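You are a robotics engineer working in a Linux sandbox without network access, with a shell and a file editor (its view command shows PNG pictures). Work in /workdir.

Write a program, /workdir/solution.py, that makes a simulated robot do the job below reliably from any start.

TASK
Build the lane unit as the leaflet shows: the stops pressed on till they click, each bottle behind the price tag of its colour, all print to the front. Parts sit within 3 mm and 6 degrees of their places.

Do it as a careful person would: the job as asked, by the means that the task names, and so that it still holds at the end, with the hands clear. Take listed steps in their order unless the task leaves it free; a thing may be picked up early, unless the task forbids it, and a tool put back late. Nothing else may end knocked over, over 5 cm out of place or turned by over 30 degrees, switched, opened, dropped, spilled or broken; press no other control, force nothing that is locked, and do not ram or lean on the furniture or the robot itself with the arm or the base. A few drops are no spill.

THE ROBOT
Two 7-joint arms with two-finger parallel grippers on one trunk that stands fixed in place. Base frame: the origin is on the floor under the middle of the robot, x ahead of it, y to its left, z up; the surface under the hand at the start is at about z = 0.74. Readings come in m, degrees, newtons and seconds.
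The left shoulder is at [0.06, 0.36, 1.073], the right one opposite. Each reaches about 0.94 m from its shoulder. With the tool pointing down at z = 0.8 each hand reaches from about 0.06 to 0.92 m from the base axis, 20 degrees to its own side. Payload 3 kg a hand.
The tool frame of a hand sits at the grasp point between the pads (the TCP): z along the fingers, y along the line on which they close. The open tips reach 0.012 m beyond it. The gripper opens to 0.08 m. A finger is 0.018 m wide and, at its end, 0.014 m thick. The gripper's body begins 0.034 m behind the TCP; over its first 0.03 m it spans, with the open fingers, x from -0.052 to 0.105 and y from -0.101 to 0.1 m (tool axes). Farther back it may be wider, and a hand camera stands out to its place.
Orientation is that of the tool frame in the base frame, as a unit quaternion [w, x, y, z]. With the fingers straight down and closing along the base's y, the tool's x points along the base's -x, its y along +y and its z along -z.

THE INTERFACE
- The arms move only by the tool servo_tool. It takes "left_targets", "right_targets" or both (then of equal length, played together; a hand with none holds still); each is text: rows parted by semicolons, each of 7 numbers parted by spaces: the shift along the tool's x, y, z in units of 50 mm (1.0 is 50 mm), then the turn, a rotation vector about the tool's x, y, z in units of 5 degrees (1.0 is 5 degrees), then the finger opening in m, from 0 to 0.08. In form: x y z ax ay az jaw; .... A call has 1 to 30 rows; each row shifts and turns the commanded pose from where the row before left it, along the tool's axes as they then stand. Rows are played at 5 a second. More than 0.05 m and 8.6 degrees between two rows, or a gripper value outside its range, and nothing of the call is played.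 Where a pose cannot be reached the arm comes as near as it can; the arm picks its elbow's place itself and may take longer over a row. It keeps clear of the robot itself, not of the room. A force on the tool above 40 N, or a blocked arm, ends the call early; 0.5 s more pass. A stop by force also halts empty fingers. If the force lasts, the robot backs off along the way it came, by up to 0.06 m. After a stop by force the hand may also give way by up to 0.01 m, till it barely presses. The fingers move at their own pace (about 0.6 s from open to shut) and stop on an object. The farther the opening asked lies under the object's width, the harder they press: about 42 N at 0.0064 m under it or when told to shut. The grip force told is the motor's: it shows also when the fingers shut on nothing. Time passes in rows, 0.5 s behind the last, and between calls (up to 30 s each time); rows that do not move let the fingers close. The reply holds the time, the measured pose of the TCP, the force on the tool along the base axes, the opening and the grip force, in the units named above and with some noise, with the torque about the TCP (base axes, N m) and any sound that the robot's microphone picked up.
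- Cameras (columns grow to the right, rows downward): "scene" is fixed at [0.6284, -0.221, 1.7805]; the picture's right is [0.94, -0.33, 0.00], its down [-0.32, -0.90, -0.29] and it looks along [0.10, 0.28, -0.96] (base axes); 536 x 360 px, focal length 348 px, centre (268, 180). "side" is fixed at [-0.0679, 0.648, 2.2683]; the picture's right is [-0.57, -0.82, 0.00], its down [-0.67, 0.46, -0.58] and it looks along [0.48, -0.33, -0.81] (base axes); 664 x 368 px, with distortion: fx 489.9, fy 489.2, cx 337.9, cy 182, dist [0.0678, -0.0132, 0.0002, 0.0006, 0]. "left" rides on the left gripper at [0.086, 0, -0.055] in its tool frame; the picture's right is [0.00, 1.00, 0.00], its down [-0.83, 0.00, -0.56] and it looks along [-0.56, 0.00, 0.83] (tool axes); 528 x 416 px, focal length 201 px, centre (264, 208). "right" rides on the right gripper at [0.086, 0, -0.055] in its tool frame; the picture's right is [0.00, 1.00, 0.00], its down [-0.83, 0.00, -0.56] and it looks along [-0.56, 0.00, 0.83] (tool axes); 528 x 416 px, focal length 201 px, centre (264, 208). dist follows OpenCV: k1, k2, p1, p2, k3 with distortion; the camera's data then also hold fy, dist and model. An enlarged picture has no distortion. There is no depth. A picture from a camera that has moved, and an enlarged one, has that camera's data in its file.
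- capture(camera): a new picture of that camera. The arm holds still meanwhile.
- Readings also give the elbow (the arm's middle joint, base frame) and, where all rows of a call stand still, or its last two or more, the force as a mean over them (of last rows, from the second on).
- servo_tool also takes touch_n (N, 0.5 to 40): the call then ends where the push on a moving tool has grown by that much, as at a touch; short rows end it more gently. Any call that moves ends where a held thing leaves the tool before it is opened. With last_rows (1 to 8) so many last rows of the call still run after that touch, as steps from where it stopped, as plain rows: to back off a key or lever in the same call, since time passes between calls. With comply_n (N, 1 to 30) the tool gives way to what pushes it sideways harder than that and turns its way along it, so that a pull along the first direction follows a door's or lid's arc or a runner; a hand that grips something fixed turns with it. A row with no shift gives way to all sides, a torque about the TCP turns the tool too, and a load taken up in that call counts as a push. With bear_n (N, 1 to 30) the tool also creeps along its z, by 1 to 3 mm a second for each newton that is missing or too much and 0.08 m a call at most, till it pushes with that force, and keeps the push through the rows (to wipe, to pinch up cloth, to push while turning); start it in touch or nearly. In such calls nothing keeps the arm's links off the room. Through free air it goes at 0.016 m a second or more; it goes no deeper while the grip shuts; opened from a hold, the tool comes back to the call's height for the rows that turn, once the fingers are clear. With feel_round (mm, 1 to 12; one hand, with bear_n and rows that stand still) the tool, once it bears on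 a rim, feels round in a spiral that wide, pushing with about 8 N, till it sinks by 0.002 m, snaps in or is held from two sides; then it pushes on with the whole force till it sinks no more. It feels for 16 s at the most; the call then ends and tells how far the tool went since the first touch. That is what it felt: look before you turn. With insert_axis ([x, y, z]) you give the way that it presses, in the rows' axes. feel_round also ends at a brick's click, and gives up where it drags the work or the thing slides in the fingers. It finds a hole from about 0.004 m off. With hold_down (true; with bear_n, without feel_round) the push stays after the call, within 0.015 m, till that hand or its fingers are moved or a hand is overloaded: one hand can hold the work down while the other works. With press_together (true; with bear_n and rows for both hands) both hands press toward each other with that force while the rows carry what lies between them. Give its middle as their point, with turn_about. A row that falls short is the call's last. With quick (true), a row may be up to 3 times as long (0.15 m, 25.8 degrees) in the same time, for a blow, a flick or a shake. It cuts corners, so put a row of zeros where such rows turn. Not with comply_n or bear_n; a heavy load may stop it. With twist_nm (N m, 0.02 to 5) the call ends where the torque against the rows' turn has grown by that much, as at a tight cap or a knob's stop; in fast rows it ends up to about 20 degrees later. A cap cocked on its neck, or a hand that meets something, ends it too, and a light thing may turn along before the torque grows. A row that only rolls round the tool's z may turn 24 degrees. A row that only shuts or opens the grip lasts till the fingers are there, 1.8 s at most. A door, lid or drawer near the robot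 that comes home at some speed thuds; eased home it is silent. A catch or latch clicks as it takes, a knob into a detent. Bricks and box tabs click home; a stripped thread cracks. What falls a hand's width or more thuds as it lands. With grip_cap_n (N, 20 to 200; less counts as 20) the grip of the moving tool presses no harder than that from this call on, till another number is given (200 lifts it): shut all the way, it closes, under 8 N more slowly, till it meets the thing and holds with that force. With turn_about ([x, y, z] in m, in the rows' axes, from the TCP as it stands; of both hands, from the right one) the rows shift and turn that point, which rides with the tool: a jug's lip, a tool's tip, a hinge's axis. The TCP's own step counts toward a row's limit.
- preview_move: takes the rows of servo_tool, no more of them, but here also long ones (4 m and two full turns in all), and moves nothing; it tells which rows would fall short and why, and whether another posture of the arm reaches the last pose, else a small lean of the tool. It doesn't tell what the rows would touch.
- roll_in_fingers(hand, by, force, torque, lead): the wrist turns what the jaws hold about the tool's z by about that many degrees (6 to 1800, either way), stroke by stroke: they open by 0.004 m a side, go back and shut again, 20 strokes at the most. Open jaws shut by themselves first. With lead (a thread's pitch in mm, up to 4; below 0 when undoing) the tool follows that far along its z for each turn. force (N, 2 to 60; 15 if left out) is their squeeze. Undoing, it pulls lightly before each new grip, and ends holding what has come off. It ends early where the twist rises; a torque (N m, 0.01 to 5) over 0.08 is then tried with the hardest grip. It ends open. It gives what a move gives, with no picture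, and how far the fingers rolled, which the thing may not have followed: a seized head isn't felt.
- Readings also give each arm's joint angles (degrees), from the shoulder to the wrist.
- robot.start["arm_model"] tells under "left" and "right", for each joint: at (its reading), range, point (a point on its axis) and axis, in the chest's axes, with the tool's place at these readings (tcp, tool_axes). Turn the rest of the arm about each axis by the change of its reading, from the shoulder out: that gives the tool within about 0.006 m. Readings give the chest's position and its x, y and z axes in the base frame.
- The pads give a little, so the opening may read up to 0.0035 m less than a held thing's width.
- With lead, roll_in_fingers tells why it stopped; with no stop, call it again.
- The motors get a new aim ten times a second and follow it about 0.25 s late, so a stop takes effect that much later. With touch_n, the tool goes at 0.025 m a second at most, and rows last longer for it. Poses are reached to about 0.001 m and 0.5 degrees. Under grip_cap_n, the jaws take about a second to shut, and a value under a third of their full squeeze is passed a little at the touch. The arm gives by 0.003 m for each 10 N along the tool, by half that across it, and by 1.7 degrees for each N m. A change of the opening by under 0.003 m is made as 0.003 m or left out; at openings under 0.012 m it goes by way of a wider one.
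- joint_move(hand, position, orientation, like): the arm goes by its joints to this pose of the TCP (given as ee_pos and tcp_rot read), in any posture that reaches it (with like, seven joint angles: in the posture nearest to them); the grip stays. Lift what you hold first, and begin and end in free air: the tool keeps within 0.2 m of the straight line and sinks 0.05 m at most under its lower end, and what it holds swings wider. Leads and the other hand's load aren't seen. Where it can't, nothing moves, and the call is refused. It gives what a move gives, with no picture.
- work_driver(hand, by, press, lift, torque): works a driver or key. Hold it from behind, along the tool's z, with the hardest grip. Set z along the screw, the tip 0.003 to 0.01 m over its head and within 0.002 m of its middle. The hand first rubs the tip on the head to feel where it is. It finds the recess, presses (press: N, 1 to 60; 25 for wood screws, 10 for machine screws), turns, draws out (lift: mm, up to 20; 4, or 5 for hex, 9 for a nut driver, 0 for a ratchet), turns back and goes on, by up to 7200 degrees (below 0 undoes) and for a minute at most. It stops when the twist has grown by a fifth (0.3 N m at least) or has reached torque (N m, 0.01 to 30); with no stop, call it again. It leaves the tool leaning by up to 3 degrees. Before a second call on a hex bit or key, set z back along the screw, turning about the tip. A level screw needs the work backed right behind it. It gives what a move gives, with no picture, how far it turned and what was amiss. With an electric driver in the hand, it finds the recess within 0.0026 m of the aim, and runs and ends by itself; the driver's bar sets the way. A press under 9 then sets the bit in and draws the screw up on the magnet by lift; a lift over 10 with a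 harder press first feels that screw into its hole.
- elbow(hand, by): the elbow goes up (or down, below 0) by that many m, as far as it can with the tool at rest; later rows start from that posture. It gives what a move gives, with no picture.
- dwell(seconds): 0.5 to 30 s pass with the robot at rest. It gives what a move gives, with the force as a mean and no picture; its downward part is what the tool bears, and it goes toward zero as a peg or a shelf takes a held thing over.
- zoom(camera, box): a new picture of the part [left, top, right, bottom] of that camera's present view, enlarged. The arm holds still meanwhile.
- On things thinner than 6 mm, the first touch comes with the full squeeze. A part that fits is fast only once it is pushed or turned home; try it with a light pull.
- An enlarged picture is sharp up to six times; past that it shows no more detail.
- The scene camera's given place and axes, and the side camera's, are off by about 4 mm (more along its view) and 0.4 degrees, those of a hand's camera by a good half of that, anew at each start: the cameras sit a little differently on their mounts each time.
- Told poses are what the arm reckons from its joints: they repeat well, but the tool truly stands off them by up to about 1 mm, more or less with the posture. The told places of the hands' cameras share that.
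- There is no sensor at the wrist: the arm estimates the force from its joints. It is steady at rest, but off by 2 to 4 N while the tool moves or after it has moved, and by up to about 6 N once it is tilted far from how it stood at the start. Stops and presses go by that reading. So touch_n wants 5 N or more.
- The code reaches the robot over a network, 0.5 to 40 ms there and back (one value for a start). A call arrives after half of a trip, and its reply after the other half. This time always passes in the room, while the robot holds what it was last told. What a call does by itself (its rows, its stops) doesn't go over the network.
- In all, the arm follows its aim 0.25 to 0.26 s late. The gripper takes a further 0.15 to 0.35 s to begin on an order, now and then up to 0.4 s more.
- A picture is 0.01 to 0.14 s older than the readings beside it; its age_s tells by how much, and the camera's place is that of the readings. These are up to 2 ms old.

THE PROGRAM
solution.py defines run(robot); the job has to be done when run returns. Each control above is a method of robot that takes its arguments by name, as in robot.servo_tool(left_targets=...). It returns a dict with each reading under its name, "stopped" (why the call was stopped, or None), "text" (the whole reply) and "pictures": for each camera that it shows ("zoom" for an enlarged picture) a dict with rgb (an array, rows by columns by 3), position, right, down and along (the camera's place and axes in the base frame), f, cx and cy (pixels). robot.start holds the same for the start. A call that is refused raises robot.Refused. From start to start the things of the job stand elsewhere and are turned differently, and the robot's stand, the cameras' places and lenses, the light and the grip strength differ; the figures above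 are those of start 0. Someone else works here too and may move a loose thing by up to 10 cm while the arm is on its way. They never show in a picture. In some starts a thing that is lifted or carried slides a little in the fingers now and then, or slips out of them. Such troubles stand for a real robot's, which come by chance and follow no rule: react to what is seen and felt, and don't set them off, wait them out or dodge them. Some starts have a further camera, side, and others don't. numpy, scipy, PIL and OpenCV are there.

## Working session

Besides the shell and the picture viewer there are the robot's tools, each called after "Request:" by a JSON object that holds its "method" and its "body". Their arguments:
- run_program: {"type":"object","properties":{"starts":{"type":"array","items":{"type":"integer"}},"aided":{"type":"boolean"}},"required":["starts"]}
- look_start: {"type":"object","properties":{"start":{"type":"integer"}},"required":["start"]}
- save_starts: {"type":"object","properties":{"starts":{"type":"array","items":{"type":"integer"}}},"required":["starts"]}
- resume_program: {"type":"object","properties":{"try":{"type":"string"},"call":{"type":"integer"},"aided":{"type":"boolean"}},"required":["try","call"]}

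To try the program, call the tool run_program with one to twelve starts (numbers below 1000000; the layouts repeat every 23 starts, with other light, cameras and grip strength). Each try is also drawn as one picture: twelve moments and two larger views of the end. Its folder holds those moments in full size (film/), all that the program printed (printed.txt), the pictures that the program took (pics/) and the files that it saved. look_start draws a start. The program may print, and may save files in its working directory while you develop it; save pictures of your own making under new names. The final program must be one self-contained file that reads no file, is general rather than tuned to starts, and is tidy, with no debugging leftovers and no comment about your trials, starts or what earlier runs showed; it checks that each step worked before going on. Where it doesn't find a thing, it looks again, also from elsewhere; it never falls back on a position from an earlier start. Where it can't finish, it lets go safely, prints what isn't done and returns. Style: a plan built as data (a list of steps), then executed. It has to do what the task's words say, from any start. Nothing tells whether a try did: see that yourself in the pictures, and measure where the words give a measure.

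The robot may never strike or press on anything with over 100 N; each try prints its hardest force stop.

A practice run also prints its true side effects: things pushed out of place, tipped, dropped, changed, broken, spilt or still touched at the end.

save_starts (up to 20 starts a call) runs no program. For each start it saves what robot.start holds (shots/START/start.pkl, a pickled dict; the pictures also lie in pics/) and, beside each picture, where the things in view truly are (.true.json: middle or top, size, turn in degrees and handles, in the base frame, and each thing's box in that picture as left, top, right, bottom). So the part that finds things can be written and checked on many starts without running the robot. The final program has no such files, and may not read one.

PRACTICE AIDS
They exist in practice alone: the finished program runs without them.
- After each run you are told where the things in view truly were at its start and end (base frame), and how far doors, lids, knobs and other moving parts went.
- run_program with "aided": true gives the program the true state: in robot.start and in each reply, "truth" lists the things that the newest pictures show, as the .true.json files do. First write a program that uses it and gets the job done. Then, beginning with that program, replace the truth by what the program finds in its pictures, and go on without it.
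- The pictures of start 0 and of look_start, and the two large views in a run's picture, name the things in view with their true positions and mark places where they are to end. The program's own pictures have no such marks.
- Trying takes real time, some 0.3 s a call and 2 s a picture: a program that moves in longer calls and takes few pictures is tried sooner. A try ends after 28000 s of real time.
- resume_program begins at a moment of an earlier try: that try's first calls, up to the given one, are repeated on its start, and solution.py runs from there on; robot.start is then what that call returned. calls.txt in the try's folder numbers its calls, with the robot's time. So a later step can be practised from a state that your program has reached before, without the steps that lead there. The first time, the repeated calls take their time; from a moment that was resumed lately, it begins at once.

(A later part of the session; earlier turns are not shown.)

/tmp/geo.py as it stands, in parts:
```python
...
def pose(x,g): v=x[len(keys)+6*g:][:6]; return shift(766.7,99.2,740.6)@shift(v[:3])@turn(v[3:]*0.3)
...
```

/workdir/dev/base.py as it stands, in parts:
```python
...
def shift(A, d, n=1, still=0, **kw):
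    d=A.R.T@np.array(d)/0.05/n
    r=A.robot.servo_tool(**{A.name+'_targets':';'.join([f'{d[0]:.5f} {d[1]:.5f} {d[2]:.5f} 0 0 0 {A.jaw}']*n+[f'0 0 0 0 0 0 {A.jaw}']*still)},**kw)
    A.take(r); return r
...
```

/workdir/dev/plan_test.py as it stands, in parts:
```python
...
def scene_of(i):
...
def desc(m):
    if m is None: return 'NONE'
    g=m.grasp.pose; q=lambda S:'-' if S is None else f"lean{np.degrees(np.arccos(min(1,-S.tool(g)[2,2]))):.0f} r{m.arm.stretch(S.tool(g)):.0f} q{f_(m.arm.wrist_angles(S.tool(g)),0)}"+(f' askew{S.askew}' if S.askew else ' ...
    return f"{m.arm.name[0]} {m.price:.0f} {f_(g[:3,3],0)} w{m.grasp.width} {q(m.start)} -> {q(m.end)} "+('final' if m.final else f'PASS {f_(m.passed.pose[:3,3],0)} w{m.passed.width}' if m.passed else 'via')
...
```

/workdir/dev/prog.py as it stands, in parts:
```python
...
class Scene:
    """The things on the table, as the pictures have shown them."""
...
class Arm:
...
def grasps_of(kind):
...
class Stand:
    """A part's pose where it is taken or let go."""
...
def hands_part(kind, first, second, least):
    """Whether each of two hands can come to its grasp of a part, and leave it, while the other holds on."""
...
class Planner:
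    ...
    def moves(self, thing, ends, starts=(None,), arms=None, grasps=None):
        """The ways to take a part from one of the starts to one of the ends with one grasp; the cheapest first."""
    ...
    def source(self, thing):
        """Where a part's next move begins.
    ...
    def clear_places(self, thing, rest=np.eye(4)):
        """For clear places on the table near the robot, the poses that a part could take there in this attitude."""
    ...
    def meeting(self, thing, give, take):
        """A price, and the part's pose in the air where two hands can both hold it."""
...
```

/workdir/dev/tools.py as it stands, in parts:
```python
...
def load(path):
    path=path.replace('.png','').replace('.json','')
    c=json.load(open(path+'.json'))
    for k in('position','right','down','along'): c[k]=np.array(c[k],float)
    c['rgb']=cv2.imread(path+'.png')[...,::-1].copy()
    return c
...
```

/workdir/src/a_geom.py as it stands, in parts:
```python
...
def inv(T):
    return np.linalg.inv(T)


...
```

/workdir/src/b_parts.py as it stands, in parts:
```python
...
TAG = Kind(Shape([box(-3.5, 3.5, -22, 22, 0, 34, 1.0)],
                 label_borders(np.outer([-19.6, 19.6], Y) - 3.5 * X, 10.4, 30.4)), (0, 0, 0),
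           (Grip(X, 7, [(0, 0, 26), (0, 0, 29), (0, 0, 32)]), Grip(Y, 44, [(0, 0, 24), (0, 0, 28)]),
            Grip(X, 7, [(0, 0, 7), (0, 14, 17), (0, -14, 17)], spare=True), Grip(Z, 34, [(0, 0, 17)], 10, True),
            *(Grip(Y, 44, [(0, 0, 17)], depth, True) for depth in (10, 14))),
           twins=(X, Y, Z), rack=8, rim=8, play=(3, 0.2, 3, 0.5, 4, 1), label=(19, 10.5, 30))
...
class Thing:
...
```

```bash
cd /workdir && ls runs/025_start92/pics 2>/dev/null | wc -l; awk '{n=substr($1,2)+0} n>=240 && n<=680' runs/025_start92/log.txt | grep -v '^\[[0-9]*\]     [lr] ' | cut -c1-200
```

```text
0
[243]   felt True part on base (-67.0 -55.9 13.6)(-0.1 -0.2 -0.1) from (-67.0 -55.9 25.0)(0.1 0.5 -0.1)
[247] register True sup 0.66 e 0.66 len 12.3 (765.2 100.3 740.4)(0.0 -0.0 0.0) ['(0.48 0.63 -0.85 0.09 -0.13 0.02)'] TRUTH d(0.2 0.3 0.4) yaw -90.0 tilt 0
[247] sits tag/orange True sup 0.84 e 0.76 len 12.1 ->  (-67.1 -55.7 14.1)(0.0 0.4 0.0) TRUTH d(0.3 0.5 0.4) yaw -90.0 tilt 0
[247] ===== green tag 661s
[247] ROUTE tag/green right 16 (0 0 28) w44 lean25 r547 q(-16 14 23) -> lean25 r683 q(-23 46 56) final 0s
[252] check bottle/orange sup 0.80 e 0.80 len 7.3 moved (-0.2 -0.2 0.0)(-0.0 -0.0 -0.6) TRUTH d(1.8 2.8 0.0) yaw -99.0 tilt 0
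[252] check bottle/green sup 0.69 e 0.67 len 7.9 moved (-0.1 0.7 0.0)(-0.0 0.0 -2.7) TRUTH d(1.7 1.1 0.0) yaw -56.0 tilt 0
[252] check tag/green sup 0.95 e 0.92 len 8.3 moved (0.3 0.8 0.0)(-0.0 0.0 -0.5) TRUTH d(0.7 0.6 0.0) yaw -90.0 tilt 0
[256]   felt False part on base (-20.4 -359.9 32.7)(-0.0 0.1 -0.5) from (-19.8 -359.8 5.7)(-0.0 0.0 -0.3)
[258] TROUBLE the part slipped out of the fingers
[259] ===== green tag 677s
[262] joint_move left (-15 2 5 122 -0 56 -9) None
[262] SWING left (-82 8 74 122 -9 56 -3)(599.4 449.7 1030.1)(0.0 180.0 -0.4) (-15 2 5 122 -0 56 -9)
[275] find tag/green sup 0.72 e 0.64 len 16.9 (653.8 -140.5 743.5)(-10.1 -89.6 -10.1) UNFACED  4s TRUTH d(0.2 0.3 0.5) yaw -103.0 tilt 90
[284] find tag/green sup 0.91 e 0.83 len 18.2 (654.1 -140.3 743.5)(-10.1 -89.6 -10.1) UNFACED  4s TRUTH d(0.5 0.5 0.5) yaw -103.0 tilt 90
[284] ROUTE tag/green right 87 (10 -0 17) w34 lean0 r543 q(0 41 -56) -> lean72 r604 q(76 79 -19) PASS (0 0 28) w44 2s
[287] check bottle/orange sup 0.75 e 0.77 len 8.4 moved (1.6 0.6 0.0)(-0.0 0.0 0.4) TRUTH d(3.5 3.1 0.0) yaw -99.0 tilt 0
[287] check bottle/green sup 0.90 e 0.87 len 3.4 moved (0.6 -1.0 -0.0)(-0.0 -0.0 1.3) TRUTH d(2.7 0.6 0.0) yaw -56.0 tilt 0
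[287] check tag/green sup 0.92 e 0.85 len 5.8 moved (0.0 1.1 0.0)(-0.1 -0.0 -0.0) TRUTH d(0.8 1.6 0.5) yaw -103.0 tilt 90
[292]   felt False part on base (-111.1 -240.3 29.2)(-10.3 -89.5 -10.0) from (-111.0 -239.5 3.2)(-10.2 -89.5 -10.2)
[299] in_hand tag/green sup 0.90 e 0.82 len 12.5 slid (0.5 -0.3 -0.9)(-0.3 -0.1 0.2) on base (-119.4 -42.6 200.2)(-22.5 -7.6 -73.8) 
[310] ROUTE tag/green left 6 (-0 0 28) w44 - -> lean30 r517 q(62 11 78) final 0s
[315]   felt False part on base (-66.7 56.3 32.2)(-0.3 0.2 0.1) from (-67.6 57.4 57.3)(0.3 -0.1 0.1)
[318] register True sup 0.63 e 0.64 len 11.3 (765.3 99.1 740.3)(-0.0 -0.0 -0.1) ['(0.01 -0.59 -1.40 -0.07 0.12 0.04)'] TRUTH d(0.3 -0.9 0.3) yaw -90.0 tilt 0
[318] in_hand tag/green sup 0.88 e 0.77 len 8.4 slid (-1.6 0.0 1.7)(-0.1 7.9 0.2) on base (-69.2 57.0 32.2)(0.1 8.0 0.1) 
[319] ROUTE tag/green left 7 (-2 -0 28) w44 - -> lean38 r599 q(-28 78 -144) via 3s
[321] TROUBLE the part slipped out of the fingers
[322] ===== yellow tag 778s
[331] find tag/green sup 0.87 e 0.75 len 18.0 (623.6 150.5 743.5)(-83.0 -59.3 -83.0) UNFACED  5s TRUTH d(0.1 -0.4 0.5) yaw 161.0 tilt 90
[340] find tag/green sup 0.76 e 0.51 len 18.2 (623.8 150.6 743.5)(-83.0 -59.2 -83.0) UNFACED  4s TRUTH d(0.3 -0.3 0.5) yaw 161.0 tilt 90
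[340] ROUTE tag/yellow right 17 (0 0 32) w7 lean20 r630 q(25 51 -90) -> lean20 r669 q(21 52 -70) final 0s
[345] check bottle/orange sup 0.68 e 0.65 len 6.5 moved (-1.3 -1.0 0.0)(-0.0 -0.0 -2.4) TRUTH d(2.0 2.3 0.0) yaw -99.0 tilt 0
[345] check bottle/green sup 0.77 e 0.75 len 2.9 moved (-1.2 0.5 -0.0)(-0.0 0.0 0.8) TRUTH d(1.5 0.4 0.0) yaw -56.0 tilt 0
[345] check tag/yellow sup 0.94 e 0.91 len 4.4 moved (-0.5 2.0 0.0)(0.0 -0.0 0.3) TRUTH d(0.3 1.2 0.0) yaw -90.0 tilt 0
[352]   felt False part on base (-20.0 -208.0 34.7)(-0.0 0.1 0.3) from (-19.9 -207.9 5.7)(0.0 0.0 0.4)
[355]   felt False part on base (-67.0 -0.2 31.4)(-0.0 -0.2 -0.2) from (-66.8 0.3 56.9)(0.1 -0.3 0.3)
[358] register True sup 0.70 e 0.68 len 10.5 (765.0 99.5 740.0)(0.0 -0.0 0.1) ['(0.13 -0.21 -0.31 0.10 -0.07 0.08)'] TRUTH d(-0.1 -0.5 -0.0) yaw -90.0 tilt 0
[358] in_hand tag/yellow sup 0.92 e 0.88 len 7.0 slid (0.6 0.1 -0.7)(-1.2 -1.2 -0.4) on base (-67.4 -0.6 32.3)(1.0 1.2 0.5) 
[360]   felt False part on base (-66.6 0.1 25.1)(-0.1 -0.0 -0.0) from (-67.3 0.1 33.5)(0.3 0.0 -0.0)
[362]   felt True part on base (-66.8 0.5 20.9)(-0.1 -0.0 -0.0) from (-66.7 0.1 24.9)(-0.1 -0.0 -0.0)
[365]   felt True part on base (-67.0 0.8 14.6)(0.1 -0.3 0.3) from (-67.3 0.8 14.7)(-0.2 -0.3 0.2)
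[368] register True sup 0.69 e 0.66 len 8.6 (765.0 99.8 740.0)(0.0 -0.0 0.1) ['(0.35 0.12 -0.85 0.11 -0.01 0.13)'] TRUTH d(0.0 -0.2 0.0) yaw -90.0 tilt 0
[368] in_hand tag/yellow sup 0.72 e 0.80 len 5.0 slid (-0.0 -0.1 0.3)(0.0 0.5 0.1) on base (-67.2 0.3 14.5)(-0.4 -0.0 -0.1) 
[372] register True sup 0.71 e 0.70 len 12.2 (764.9 99.5 739.7)(0.0 -0.0 0.1) ['(0.64 -0.27 0.11 0.09 -0.13 0.09)'] TRUTH d(-0.1 -0.5 -0.3) yaw -90.0 tilt 0
[372] sits tag/yellow True sup 0.84 e 0.83 len 13.0 ->  (-67.2 0.2 14.3)(0.1 0.3 -0.8) TRUTH d(-0.3 -0.4 -0.0) yaw -91.0 tilt 0
[372] ===== green tag 847s
[372] ROUTE tag/green left 20 (10 -0 17) w34 lean0 r525 q(-0 39 -0) -> lean0 r518 q(-0 39 -0) via 8s
[377] check tag/green sup 0.98 e 0.96 len 5.9 moved (0.0 -0.2 -0.4)(0.2 0.0 -0.0) TRUTH d(-0.1 -0.6 0.5) yaw 161.0 tilt 90
[381]   felt False part on base (-141.7 51.2 31.1)(-83.2 -59.2 -82.8) from (-141.4 50.9 3.9)(-82.9 -59.3 -82.9)
[384]   felt False part on base (-150.2 44.3 3.1)(-83.6 -58.7 -83.9) from (-150.4 44.5 37.7)(-84.0 -58.7 -83.5)
[386] ROUTE tag/green left 20 (10 -0 17) w34 lean0 r520 q(-0 38 -0) -> lean0 r518 q(-0 39 -0) via 6s
[389] check tag/green sup 0.93 e 0.87 len 6.0 moved (0.0 0.4 -0.5)(0.1 0.0 -0.0) TRUTH d(0.7 -1.0 0.5) yaw 160.0 tilt 90
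[393]   felt False part on base (-149.9 44.8 30.9)(-83.5 -58.1 -83.9) from (-149.9 43.7 3.9)(-83.7 -58.7 -83.6)
[396]   felt False part on base (-150.7 45.3 3.3)(-83.8 -58.7 -83.9) from (-150.9 44.3 37.9)(-83.8 -58.7 -83.9)
[398] ROUTE tag/green left 20 (10 -0 17) w34 lean0 r519 q(-0 38 -0) -> lean0 r518 q(-0 39 -0) via 8s
[401] check tag/green sup 0.97 e 0.96 len 6.0 moved (0.0 0.3 -0.2)(0.2 0.0 -0.0) TRUTH d(0.0 -0.7 0.5) yaw 160.0 tilt 90
[406]   felt False part on base (-150.6 44.2 31.5)(-83.9 -58.6 -83.4) from (-150.6 45.0 3.9)(-83.7 -58.7 -83.7)
[409] TROUBLE the part slipped out of the fingers
[410] ===== green tag 914s
[419] find tag/green sup 0.81 e 0.64 len 17.8 (614.5 142.3 743.5)(-83.6 -58.8 -83.6) UNFACED  10s TRUTH d(1.3 -0.7 0.5) yaw 160.0 tilt 90
[428] find tag/green sup 0.74 e 0.48 len 18.2 (614.5 142.3 743.5)(-83.7 -58.7 -83.7) UNFACED  12s TRUTH d(1.3 -0.7 0.5) yaw 160.0 tilt 90
[428] ROUTE tag/green left 20 (10 -0 17) w34 lean0 r520 q(-0 39 -0) -> lean0 r518 q(-0 39 -0) via 4s
[431] check tag/green sup 0.98 e 0.97 len 6.0 moved (0.0 -0.3 -0.0)(0.3 0.0 -0.0) TRUTH d(0.9 -0.6 0.5) yaw 160.0 tilt 90
[435]   felt False part on base (-151.1 43.0 30.6)(-83.5 -58.9 -83.6) from (-150.6 43.1 3.9)(-83.5 -58.8 -83.5)
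[438]   felt False part on base (-149.6 44.5 3.1)(-83.8 -58.7 -84.0) from (-151.1 44.8 38.1)(-83.9 -58.6 -83.9)
[440] ROUTE tag/green left 20 (10 -0 17) w34 lean0 r520 q(-0 39 -1) -> lean0 r518 q(-0 39 -0) via 5s
[443] check tag/green sup 0.98 e 0.97 len 5.9 moved (-0.0 -0.0 -0.2)(-0.2 -0.0 0.0) TRUTH d(-0.0 -0.4 0.5) yaw 160.0 tilt 90
[448]   felt False part on base (-150.0 44.6 31.4)(-84.4 -58.5 -84.0) from (-149.7 44.3 3.9)(-84.0 -58.4 -84.0)
[451]   felt False part on base (-150.7 44.8 2.9)(-84.0 -58.7 -83.7) from (-150.6 44.6 37.5)(-83.6 -58.9 -84.1)
[453] ROUTE tag/green left 20 (10 -0 17) w34 lean0 r519 q(-0 38 -0) -> lean0 r518 q(-0 39 -0) via 9s
[456] check tag/green sup 0.98 e 0.97 len 5.9 moved (0.0 0.2 -0.4)(0.1 0.0 0.0) TRUTH d(0.0 -0.3 0.5) yaw 160.0 tilt 90
[460]   felt False part on base (-150.2 44.7 30.7)(-83.3 -59.2 -83.6) from (-150.6 44.4 3.9)(-83.7 -58.7 -83.7)
[463]   felt False part on base (-151.0 44.4 2.8)(-84.0 -58.7 -83.7) from (-150.8 44.5 38.0)(-83.7 -58.3 -83.8)
[465] ROUTE tag/green left 20 (10 -0 17) w34 lean0 r519 q(-0 38 -0) -> lean0 r518 q(-0 39 -0) via 7s
[468] check tag/green sup 0.98 e 0.97 len 6.0 moved (0.0 -0.0 0.1)(-0.6 0.0 -0.0) TRUTH d(-0.2 -0.2 0.5) yaw 159.0 tilt 90
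[472]   felt False part on base (-150.7 45.3 30.7)(-84.3 -58.0 -84.1) from (-151.0 44.5 3.9)(-84.2 -58.2 -84.2)
[475]   felt False part on base (-150.3 44.9 3.2)(-83.5 -59.0 -83.9) from (-150.7 44.2 38.1)(-83.9 -58.3 -83.8)
[477] ROUTE tag/green left 20 (10 -0 17) w34 lean0 r519 q(-0 38 -0) -> lean0 r518 q(-0 39 -0) via 5s
[480] check tag/green sup 0.98 e 0.97 len 6.0 moved (0.0 0.6 -0.5)(0.1 0.0 -0.0) TRUTH d(0.6 -0.3 0.5) yaw 160.0 tilt 90
[484]   felt False part on base (-150.1 43.8 31.1)(-83.7 -58.8 -83.4) from (-149.9 44.3 3.9)(-83.6 -58.8 -83.5)
[487]   felt False part on base (-150.4 45.1 3.0)(-83.9 -58.6 -83.9) from (-150.6 45.0 38.0)(-83.7 -58.9 -83.5)
[489] ROUTE tag/green left 20 (10 -0 17) w34 lean0 r519 q(-0 38 -1) -> lean0 r518 q(-0 39 -0) via 8s
[492] check tag/green sup 0.98 e 0.97 len 6.0 moved (0.0 -1.0 -0.5)(0.1 -0.0 -0.0) TRUTH d(0.2 -0.7 0.5) yaw 160.0 tilt 90
[496]   felt False part on base (-152.6 44.6 31.2)(-84.0 -58.4 -83.8) from (-151.5 44.9 3.9)(-83.8 -58.6 -83.8)
[499]   felt False part on base (-150.7 44.9 3.1)(-83.9 -58.5 -83.9) from (-150.1 45.1 38.0)(-83.9 -58.5 -83.9)
[501] ROUTE tag/green left 20 (10 -0 17) w34 lean0 r519 q(-0 38 -1) -> lean0 r518 q(-0 39 -0) via 13s
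[504] check tag/green sup 0.97 e 0.95 len 6.0 moved (0.0 -0.1 -0.8)(0.9 0.0 -0.0) TRUTH d(0.4 -0.4 0.5) yaw 160.0 tilt 90
[508]   felt False part on base (-151.0 43.7 31.0)(-83.2 -59.0 -83.0) from (-151.1 44.2 3.9)(-83.3 -59.0 -83.2)
[511]   felt False part on base (-151.0 44.7 3.2)(-83.9 -58.5 -83.7) from (-150.3 45.4 37.9)(-83.9 -58.5 -83.7)
[513] ROUTE tag/green left 20 (10 -0 17) w34 lean0 r519 q(-0 38 -0) -> lean0 r518 q(-0 39 -0) via 4s
[516] check tag/green sup 0.99 e 0.98 len 6.0 moved (0.0 -0.4 -0.2)(-0.1 -0.0 0.0) TRUTH d(0.2 -0.1 0.5) yaw 160.0 tilt 90
[521]   felt False part on base (-152.3 45.0 30.9)(-84.1 -58.4 -84.2) from (-151.5 44.6 3.9)(-83.9 -58.5 -83.8)
[524]   felt False part on base (-150.1 44.6 3.2)(-83.8 -58.1 -83.4) from (-149.9 44.4 38.0)(-83.8 -58.7 -83.9)
[526] ROUTE tag/green left 20 (10 -0 17) w34 lean0 r519 q(-0 38 -0) -> lean0 r518 q(-0 39 -0) via 17s
[529] check tag/green sup 0.98 e 0.97 len 6.0 moved (0.0 -0.3 -0.3)(0.3 0.0 -0.0) TRUTH d(0.1 -0.2 0.5) yaw 160.0 tilt 90
[533]   felt False part on base (-150.9 44.3 31.6)(-83.5 -58.9 -83.6) from (-150.5 44.5 3.9)(-83.5 -58.8 -83.5)
[536]   felt False part on base (-150.4 45.4 2.9)(-83.9 -58.5 -83.9) from (-151.0 44.4 37.6)(-83.5 -58.9 -83.6)
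[538] ROUTE tag/green left 20 (10 -0 17) w34 lean0 r519 q(-0 38 -1) -> lean0 r518 q(-0 39 -0) via 7s
[541] check tag/green sup 0.97 e 0.94 len 6.0 moved (0.0 0.6 -0.4)(0.1 0.0 -0.0) TRUTH d(-0.4 0.1 0.5) yaw 160.0 tilt 90
[545]   felt False part on base (-151.2 43.9 31.2)(-83.9 -58.5 -83.9) from (-150.0 44.8 3.9)(-83.8 -58.6 -83.8)
[548]   felt False part on base (-150.9 44.8 2.8)(-83.6 -58.8 -83.5) from (-150.5 45.3 37.6)(-83.9 -58.5 -83.9)
[550] TROUBLE the part cannot be brought to its place
[551] ===== green tag 1176s
[551] ROUTE tag/green left 20 (10 -0 17) w34 lean0 r519 q(-0 38 -0) -> lean0 r518 q(-0 39 -0) via 10s
[554] check tag/green sup 0.98 e 0.96 len 6.0 moved (0.0 2.3 -0.5)(0.5 0.0 -0.0) TRUTH d(0.5 -1.0 0.5) yaw 160.0 tilt 90
[558]   felt False part on base (-149.4 43.2 30.3)(-83.3 -59.0 -83.2) from (-148.9 43.6 3.9)(-83.3 -59.0 -83.2)
[561]   felt True part on base (-150.0 44.0 5.4)(-83.9 -58.5 -83.9) from (-150.7 44.5 38.5)(-83.6 -58.8 -83.5)
[563] ROUTE tag/green left 20 (10 -0 17) w34 lean0 r520 q(-0 39 -0) -> lean0 r518 q(-0 39 -0) via 7s
[566] check tag/green sup 0.98 e 0.95 len 6.0 moved (-0.0 -1.1 0.7)(-0.1 -0.0 0.0) TRUTH d(-0.1 -0.7 0.5) yaw 160.0 tilt 90
[571]   felt False part on base (-150.6 44.4 31.1)(-84.0 -58.3 -83.7) from (-150.8 45.0 3.9)(-84.0 -58.5 -83.9)
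[574]   felt False part on base (-150.2 44.8 3.7)(-84.3 -58.8 -83.6) from (-151.0 44.9 37.4)(-83.6 -58.5 -84.2)
[576] ROUTE tag/green left 20 (10 -0 17) w34 lean0 r519 q(-0 38 -1) -> lean0 r518 q(-0 39 -0) via 4s
[579] check tag/green sup 0.97 e 0.94 len 6.0 moved (0.0 -0.4 -0.5)(0.2 0.0 -0.0) TRUTH d(-0.1 -0.2 0.5) yaw 160.0 tilt 90
[583]   felt False part on base (-150.9 44.7 31.4)(-83.5 -58.4 -83.6) from (-150.8 44.5 3.9)(-83.8 -58.6 -83.7)
[586]   felt False part on base (-149.3 43.9 3.3)(-83.9 -58.9 -83.5) from (-151.0 44.7 36.9)(-83.5 -58.4 -83.6)
[588] ROUTE tag/green left 20 (10 -0 17) w34 lean0 r520 q(-0 39 -0) -> lean0 r518 q(-0 39 -0) via 4s
[591] check tag/green sup 0.97 e 0.96 len 6.0 moved (-0.0 -1.0 -0.1)(-0.5 -0.0 0.0) TRUTH d(-0.5 0.5 0.5) yaw 159.0 tilt 90
[595]   felt False part on base (-150.2 43.7 29.1)(-84.1 -58.3 -83.8) from (-150.3 44.2 3.9)(-84.1 -58.4 -84.0)
[598]   felt False part on base (-150.3 45.2 3.0)(-83.5 -59.0 -84.1) from (-150.7 44.7 38.1)(-84.2 -58.7 -83.5)
[600] ROUTE tag/green left 20 (10 -0 17) w34 lean0 r519 q(-0 38 -0) -> lean0 r518 q(-0 39 -0) via 17s
[603] check tag/green sup 0.98 e 0.96 len 6.0 moved (-0.0 -0.6 -0.3)(-0.1 -0.0 0.0) TRUTH d(-0.3 0.5 0.5) yaw 160.0 tilt 90
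[607]   felt False part on base (-151.8 44.6 31.3)(-84.0 -58.3 -83.9) from (-151.0 45.2 3.9)(-83.8 -58.6 -83.8)
[610]   felt False part on base (-149.5 45.2 3.4)(-84.0 -58.3 -83.9) from (-151.1 44.4 37.4)(-83.9 -59.0 -83.5)
[612] ROUTE tag/green left 20 (10 -0 17) w34 lean0 r520 q(-0 39 -1) -> lean0 r518 q(-0 39 -0) via 10s
[615] check tag/green sup 0.99 e 0.99 len 6.0 moved (0.0 0.9 -0.0)(0.2 -0.0 -0.0) TRUTH d(-0.0 0.2 0.5) yaw 160.0 tilt 90
[619]   felt False part on base (-149.3 44.9 30.8)(-83.9 -58.5 -83.5) from (-148.7 44.9 3.9)(-83.8 -58.6 -83.8)
[622]   felt False part on base (-150.8 44.4 3.3)(-83.8 -58.5 -84.0) from (-150.7 45.1 37.9)(-83.8 -58.5 -84.0)
[624] ROUTE tag/green left 20 (10 -0 17) w34 lean0 r519 q(-0 38 -0) -> lean0 r518 q(-0 39 -0) via 7s
[627] check tag/green sup 0.97 e 0.95 len 6.0 moved (0.0 0.5 -0.0)(-0.1 0.0 -0.0) TRUTH d(0.4 -0.5 0.5) yaw 160.0 tilt 90
[631]   felt False part on base (-150.1 44.4 31.3)(-84.1 -58.4 -83.6) from (-150.3 44.2 3.9)(-84.0 -58.4 -83.9)
[634]   felt False part on base (-150.9 45.2 3.0)(-83.7 -58.6 -83.5) from (-150.2 44.6 37.4)(-83.7 -58.6 -84.1)
[636] ROUTE tag/green left 20 (10 -0 17) w34 lean0 r519 q(-0 38 -0) -> lean0 r518 q(-0 39 -0) via 6s
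[639] check tag/green sup 0.99 e 0.98 len 6.0 moved (-0.0 -0.8 -0.1)(0.1 0.0 0.0) TRUTH d(-0.1 -0.4 0.5) yaw 160.0 tilt 90
[643]   felt False part on base (-152.3 45.1 29.9)(-83.7 -58.7 -83.8) from (-151.7 45.3 3.9)(-83.6 -58.8 -83.5)
[646]   felt False part on base (-150.3 45.1 4.0)(-83.6 -58.8 -83.7) from (-150.8 44.5 37.2)(-83.8 -58.6 -83.7)
[648] ROUTE tag/green left 20 (10 -0 17) w34 lean0 r519 q(-0 38 -0) -> lean0 r518 q(-0 39 -0) via 7s
[651] check tag/green sup 0.98 e 0.96 len 6.0 moved (0.0 0.7 -0.4)(0.3 -0.0 -0.0) TRUTH d(0.8 -0.1 0.5) yaw 160.0 tilt 90
[655]   felt False part on base (-150.3 44.6 30.5)(-83.3 -59.0 -83.3) from (-149.7 44.6 3.9)(-83.4 -58.9 -83.4)
[658]   felt False part on base (-150.8 44.5 3.6)(-84.0 -58.4 -83.9) from (-150.9 44.8 38.3)(-83.7 -58.7 -83.6)
[660] ROUTE tag/green left 20 (10 -0 17) w34 lean0 r519 q(-0 38 -1) -> lean0 r518 q(-0 39 -0) via 12s
[663] check tag/green sup 0.99 e 0.98 len 5.9 moved (-0.0 1.0 -0.2)(0.1 0.0 0.0) TRUTH d(0.7 -0.7 0.5) yaw 159.0 tilt 90
[667]   felt False part on base (-149.7 43.4 30.7)(-83.8 -58.6 -83.8) from (-150.0 44.0 3.9)(-84.0 -58.5 -83.9)
[670]   felt False part on base (-150.5 44.4 3.2)(-83.8 -58.6 -83.8) from (-151.5 44.8 37.7)(-83.9 -58.5 -83.7)
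[672] TROUBLE the part cannot be brought to its place
[672] TROUBLE GIVEN UP tag/green (614.4 143.7 743.5)(-83.8 -58.6 -83.8)
[673] ===== front fence 1391s
[673] ROUTE fence/pale blue left 65 (0 -79 31) w4 lean50 r703 q(47 87 -62) -> lean50 r461 q(-111 38 28) via 2s
[676] check fence/pale blue sup 0.88 e 0.95 len 4.5 moved (-0.4 -0.9 -0.0)(-0.0 -0.0 0.1) TRUTH d(0.4 -0.3 -0.0) yaw -90.0 tilt 0
```

```bash
cd /workdir && cat > dev/state.py <<'EOF'
import sys; sys.path.insert(0,'/workdir/dev')
from plan_test import *
Arm.can_follow=lambda s,p:True
def state(path):
    d=pickle.load(open(path,'rb')); S0,arms=scene_of(0)
    S=Scene(); al=[S.base,S.leaflet]+S.parts; S.top=np.array([d['top'].min(0),d['top'].max(0)],float)
    S.racks={al[k]:Thing(al[k].kind.holder,'table',T) for k,T in d['racks'].items()}
    for t,v in zip(al,d['things']): t.pose,t.seat,t.sunk,t.faced,t.was=v
    for a,v in zip(arms,d['arms']):
        a.__dict__.update(v); a.load=a.load and al[a.load]; a.pose=a.aside
        if a.load: a.pose=a.load.pose@inv(a.grip)
    return S,Planner(S,arms),arms
EOF
cat > /tmp/t33.py <<'EOF'
import sys; sys.path.insert(0,'/workdir/dev')
from state import *
S,P,arms=state('/workdir/runs/025_start92/state551.pkl')
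t=next(p for p in S.parts if p.kind is TAG and p.colour=='green'); goal=Stand(S.base.pose@shift(-67,56,14),(8,5))
src=P.source(t)
gives=list(islice(P.moves(t,[None],**src),400)); print(len(gives))
for g in gives[:60]: print('give',desc(g))
for a in arms:
    ms=list(islice(P.moves(t,[goal],arms=[a]),400)); print(a.name,len(ms),[desc(m) for m in ms[:3]])
    ms=list(islice(P.moves(t,[goal],arms=[a],grasps=grasps_of(TAG)[::3]),400)); print(a.name,len(ms))
    for g in gives: 
        if g.arm is not a:
            n=[m for m in ms if hands_part(TAG,g.grasp,m.grasp,7)]
            if n: print('   ',desc(g),len(n),desc(n[0]),P.meeting(t,g,n[0])[0])
EOF
OMP_NUM_THREADS=1 python3 /tmp/t33.py
```

```text
9
give l 20 (10 -0 17) w34 lean0 r518 q(-0 38 -0) -> - via
give l 25 (14 -0 21) w44 lean15 r521 q(-23 42 68) -> - via
give l 27 (10 -0 17) w34 lean0 r518 q(0 38 -180) -> - via
give l 27 (14 0 21) w44 lean15 r521 q(-23 42 -112) -> - via
give l 28 (14 -0 17) w44 lean0 r518 q(0 39 90) -> - via
give l 28 (14 0 17) w44 lean0 r518 q(-0 39 -90) -> - via
give r 30 (10 -0 17) w34 lean0 r685 q(-0 64 63) -> - via
give r 32 (10 -0 17) w34 lean0 r685 q(0 64 -117) -> - via
give r 35 (14 -0 17) w44 lean0 r685 q(0 64 -27) -> - via
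left 28 ['l 2 (0 0 32) w7 - -> lean0 r587 q(0 50 -72) via', 'l 3 (0 0 32) w7 - -> lean5 r593 q(6 53 -67) via', 'l 4 (0 0 32) w7 - -> lean5 r582 q(-6 48 -78) via']
left 9
right 2 ['r 25 (0 0 32) w7 - -> lean20 r700 q(19 58 -63) via', 'r 27 (0 0 32) w7 - -> lean15 r707 q(13 64 -59) via']
right 1
```

```bash
cd /workdir && cat >> /tmp/t33.py <<'EOF'
print('-----')
upright=[Stand(pose) for pose in next(P.clear_places(t),())]; print(len(upright),p_(upright[0].pose))
for a in arms:
    ms=list(islice(P.moves(t,upright,arms=[a],grasps=grasps_of(TAG)[::3]),4000)); print(a.name,len(ms),len({m.grasp for m in ms[:80]}),len({m.grasp for m in ms}))
    seen=set()
    for k,m in enumerate(ms):
        if m.grasp in seen: continue
        seen.add(m.grasp)
        for g in gives:
            if g.arm is not a and hands_part(TAG,g.grasp,m.grasp,7): print(k,desc(g),'|',desc(m),P.meeting(t,g,m)[0])
EOF
OMP_NUM_THREADS=1 python3 /tmp/t33.py | sed -n '/-----/,$p'
```

```text
-----
18 (620.0 160.0 740.0)(-0.0 -0.0 -180.0)
left 1045 18 82
547 r 30 (10 -0 17) w34 lean0 r685 q(-0 64 63) -> - via | l 5 (0 0 24) w44 - -> lean50 r482 q(-84 47 36) via 17.981055661403495
547 r 32 (10 -0 17) w34 lean0 r685 q(0 64 -117) -> - via | l 5 (0 0 24) w44 - -> lean50 r482 q(-84 47 36) via 24.784221635666764
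552 r 30 (10 -0 17) w34 lean0 r685 q(-0 64 63) -> - via | l 5 (0 0 28) w44 - -> lean30 r484 q(-58 33 -118) via 15.357903001548355
552 r 32 (10 -0 17) w34 lean0 r685 q(0 64 -117) -> - via | l 5 (0 0 28) w44 - -> lean30 r484 q(-58 33 -118) via 23.94065009201166
639 r 30 (10 -0 17) w34 lean0 r685 q(-0 64 63) -> - via | l 6 (0 0 28) w44 - -> lean55 r482 q(-87 52 33) via 19.845050044048
639 r 32 (10 -0 17) w34 lean0 r685 q(0 64 -117) -> - via | l 6 (0 0 28) w44 - -> lean55 r482 q(-87 52 33) via 26.707473792785414
right 758 17 82
110 l 20 (10 -0 17) w34 lean0 r518 q(-0 38 -0) -> - via | r 9 (0 0 28) w44 - -> lean30 r613 q(-34 22 54) via 23.315088298549735
110 l 27 (10 -0 17) w34 lean0 r518 q(0 38 -180) -> - via | r 9 (0 0 28) w44 - -> lean30 r613 q(-34 22 54) via 14.847533636579643
288 l 20 (10 -0 17) w34 lean0 r518 q(-0 38 -0) -> - via | r 11 (0 0 24) w44 - -> lean50 r646 q(-65 54 -66) via 23.631114083315943
288 l 27 (10 -0 17) w34 lean0 r518 q(0 38 -180) -> - via | r 11 (0 0 24) w44 - -> lean50 r646 q(-65 54 -66) via 18.165792092913293
376 l 20 (10 -0 17) w34 lean0 r518 q(-0 38 -0) -> - via | r 13 (0 0 28) w44 - -> lean55 r646 q(-70 56 -61) via 26.89913143620925
376 l 27 (10 -0 17) w34 lean0 r518 q(0 38 -180) -> - via | r 13 (0 0 28) w44 - -> lean55 r646 q(-70 56 -61) via 19.354671391744905
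```

```bash
cd /workdir && awk '{n=substr($1,2)+0} n>=855 && n<=1420' runs/025_start92/log.txt | grep -E 'ROUTE|TROUBLE|DROPPED|leaflet|stopped.*(force|block)|find' | awk '!/find/ || ++k%2==0' | cut -c1-190; grep leaflet runs/025_start92/log.txt
```

```text
[867] DROPPED board/teal (832.2 97.7 790.6)(-5.7 -0.1 0.1)
[867] TROUBLE dropped on purpose
[887] find board/teal sup 0.65 e 0.78 len 16.9 (825.0 137.4 808.9)(-147.7 -13.8 -91.4)  ODD 6s TRUTH d(-0.0 -0.1 0.5) yaw -79.0 tilt 63
[887] ROUTE board/teal left 92 (16 -37 10) w0 lean25 r637 q(-2 31 -3) -> lean25 r678 q(-21 46 -50) DRAG (0 465) 1s
[914] find board/teal sup 0.54 e 0.68 len 8.0 (824.7 177.3 793.9)(-137.9 -25.8 -109.1) UNFACED ODD 5s TRUTH d(-3.3 -0.1 2.4) yaw -74.0 tilt 76
[923] ROUTE board/teal left 104 (17 -44 12) w0 lean25 r630 q(10 28 19) -> lean25 r670 q(-15 38 -32) DRAG (0 420) 1s
[928] ROUTE board/teal left 104 (-17 15 16) w0 lean25 r645 q(10 31 20) -> lean25 r671 q(-13 38 -29) DRAG (0 420) 1s
[943] find board/teal sup 0.55 e 0.55 len 2.5 (809.8 265.2 841.5)(-88.0 51.6 -62.7)  ODD 4s TRUTH d(-19.0 94.7 69.1) yaw -75.0 tilt 82
[949] ROUTE board/teal left 113 (17 -44 13) w0 lean25 r634 q(10 28 19) -> lean25 r673 q(-15 37 -32) DRAG (0 420) 1s
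[965] find board/teal sup 0.40 e 0.37 len 2.9 (812.9 210.0 835.8)(-55.9 81.4 -32.4)  ODD 3s TRUTH d(-13.5 29.4 63.8) yaw -77.0 tilt 81
[974] ROUTE board/teal left 109 (17 -45 13) w0 lean25 r632 q(10 27 18) -> lean25 r675 q(-15 38 -32) DRAG (0 420) 1s
[994] find board/teal sup 0.47 e 0.44 len 2.9 (816.2 219.9 846.0)(-58.4 86.6 -37.5)  ODD 5s TRUTH d(-10.1 33.0 69.8) yaw -79.0 tilt 80
[1003] ROUTE board/teal left 109 (17 -78 13) w0 lean25 r626 q(20 30 40) -> lean25 r679 q(-6 36 -12) DRAG (0 420) 1s
[1020] find board/teal sup 0.41 e 0.34 len 3.1 (810.0 225.9 849.4)(-66.0 80.0 -41.1)  ODD 3s TRUTH d(-16.6 43.1 74.9) yaw -79.0 tilt 79
[1029] ROUTE board/teal left 112 (17 -77 13) w0 lean25 r626 q(21 30 40) -> lean25 r679 q(-6 36 -13) DRAG (0 420) 1s
[1046] find board/teal sup 0.41 e 0.35 len 3.0 (805.3 255.7 856.9)(-79.3 71.9 -54.9)  ODD 4s TRUTH d(-21.0 70.6 81.6) yaw -79.0 tilt 79
[1052] ROUTE board/teal left 111 (17 -69 10) w0 lean25 r626 q(21 30 41) -> lean25 r675 q(-6 35 -12) DRAG (0 420) 1s
[1067] find board/teal sup 0.43 e 0.42 len 3.0 (815.8 197.6 826.2)(-43.4 90.4 -21.4)  ODD 3s TRUTH d(-10.6 14.8 52.9) yaw -78.0 tilt 79
[1076] ROUTE board/teal left 110 (17 -69 10) w0 lean25 r625 q(21 30 41) -> lean25 r674 q(-6 35 -12) DRAG (0 420) 1s
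[1093] find board/teal sup 0.45 e 0.37 len 3.0 (815.7 295.7 849.4)(-96.4 53.1 -69.5)  ODD 4s TRUTH d(-11.1 114.3 75.2) yaw -79.0 tilt 79
[1099] ROUTE board/teal left 110 (17 -69 10) w0 lean25 r626 q(21 30 41) -> lean25 r674 q(-6 35 -12) DRAG (0 420) 1s
[1107] TROUBLE the part cannot be brought to its place
[1117] find board/teal sup 0.61 e 0.55 len 2.5 (834.2 193.4 813.1)(-37.9 93.1 -14.3)  ODD 4s TRUTH d(7.4 12.3 38.9) yaw -79.0 tilt 79
[1126] ROUTE board/teal left 110 (17 -69 10) w0 lean25 r626 q(21 30 41) -> lean25 r674 q(-6 35 -12) DRAG (0 420) 1s
[1143] find board/teal sup 0.41 e 0.39 len 2.9 (813.8 209.0 837.6)(-50.7 86.5 -27.5)  ODD 4s TRUTH d(-12.6 27.0 66.0) yaw -79.0 tilt 79
[1152] ROUTE board/teal left 109 (17 -36 20) w0 lean25 r643 q(9 29 18) -> lean25 r682 q(-14 39 -31) DRAG (0 420) 1s
[1171] find board/teal sup 0.43 e 0.38 len 3.0 (811.5 249.9 858.9)(-75.1 78.7 -51.6)  ODD 4s TRUTH d(-14.0 61.6 83.7) yaw -82.0 tilt 77
[1177] ROUTE board/teal left 103 (17 -36 20) w0 lean25 r644 q(9 29 17) -> lean25 r680 q(-14 38 -30) DRAG (0 405) 1s
[1194] find board/teal sup 0.35 e 0.30 len 3.3 (854.6 132.5 807.6)(-79.9 88.2 74.2)  ODD 3s TRUTH d(-54.2 7.9 29.0) yaw -85.0 tilt 77
[1203] ROUTE board/teal left 102 (17 34 139) w0 lean25 r637 q(9 29 18) -> lean25 r673 q(-14 37 -30) DRAG (0 405) 1s
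[1220] find board/teal LOST None UNFACED  1s 
[1235] find board/teal sup 0.80 e 0.76 len 10.0 (974.4 199.0 742.4)(1.9 -77.4 2.5)  ODD 5s TRUTH d(2.3 0.3 0.8) yaw -87.0 tilt 77
[1235] ROUTE board/teal left 104 (17 34 139) w0 lean25 r640 q(9 29 17) -> lean25 r677 q(-14 38 -30) DRAG (0 405) 1s
[1256] find board/teal sup 0.43 e 0.65 len 5.6 (964.5 199.8 745.2)(1.2 -77.9 2.7) UNFACED ODD 5s TRUTH d(-7.8 1.6 3.0) yaw -89.0 tilt 77
[1265] ROUTE board/teal left 103 (17 34 139) w0 lean25 r639 q(9 29 17) -> lean25 r677 q(-14 38 -30) DRAG (0 405) 1s
[1280] find board/teal LOST None UNFACED  1s 
[1295] find board/teal sup 0.70 e 0.66 len 10.0 (973.3 196.2 741.7)(0.5 -77.5 0.2) UNFACED ODD 5s TRUTH d(1.1 1.5 0.0) yaw -90.0 tilt 77
[1295] ROUTE board/teal left 105 (17 49 134) w0 lean25 r646 q(19 33 39) -> lean25 r683 q(-4 37 -8) DRAG (0 405) 1s
[1315] find board/teal sup 0.50 e 0.68 len 5.6 (970.1 198.9 743.6)(1.2 -76.2 2.7) UNFACED ODD 5s TRUTH d(-4.7 0.7 3.6) yaw -89.0 tilt 78
[1324] ROUTE board/teal left 105 (17 49 134) w0 lean25 r649 q(19 34 39) -> lean25 r685 q(-4 37 -8) DRAG (0 405) 1s
[1341] find board/teal LOST None UNFACED  1s 
[1356] find board/teal sup 0.79 e 0.82 len 10.9 (975.0 190.0 742.7)(-1.5 -77.8 -1.0) UNFACED ODD 5s TRUTH d(-0.2 -0.8 0.5) yaw -92.0 tilt 78
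[1356] ROUTE board/teal left 104 (17 34 138) w0 lean25 r643 q(9 29 17) -> lean25 r680 q(-14 39 -30) DRAG (0 405) 1s
[1377] find board/teal sup 0.51 e 0.67 len 5.7 (972.5 193.1 743.7)(-0.8 -76.2 0.6) UNFACED ODD 5s TRUTH d(-4.3 0.4 3.5) yaw -92.0 tilt 78
[1386] ROUTE board/teal left 106 (17 34 138) w0 lean25 r645 q(9 30 17) -> lean25 r683 q(-14 39 -30) DRAG (0 405) 1s
[1396] TROUBLE the part cannot be brought to its place
[1403] find board/teal LOST None UNFACED  1s 
[1418] find board/teal sup 0.84 e 0.82 len 11.0 (979.6 189.9 741.9)(-1.6 -78.1 -1.1) UNFACED ODD 5s TRUTH d(0.2 -0.8 -0.7) yaw -92.0 tilt 78
[1418] ROUTE board/teal left 103 (17 34 138) w0 lean25 r648 q(9 30 17) -> lean25 r685 q(-13 40 -29) DRAG (0 405) 1s
[14] leaflet (979.9 88.6 740.0)(-0.0 -0.0 13.5)
```

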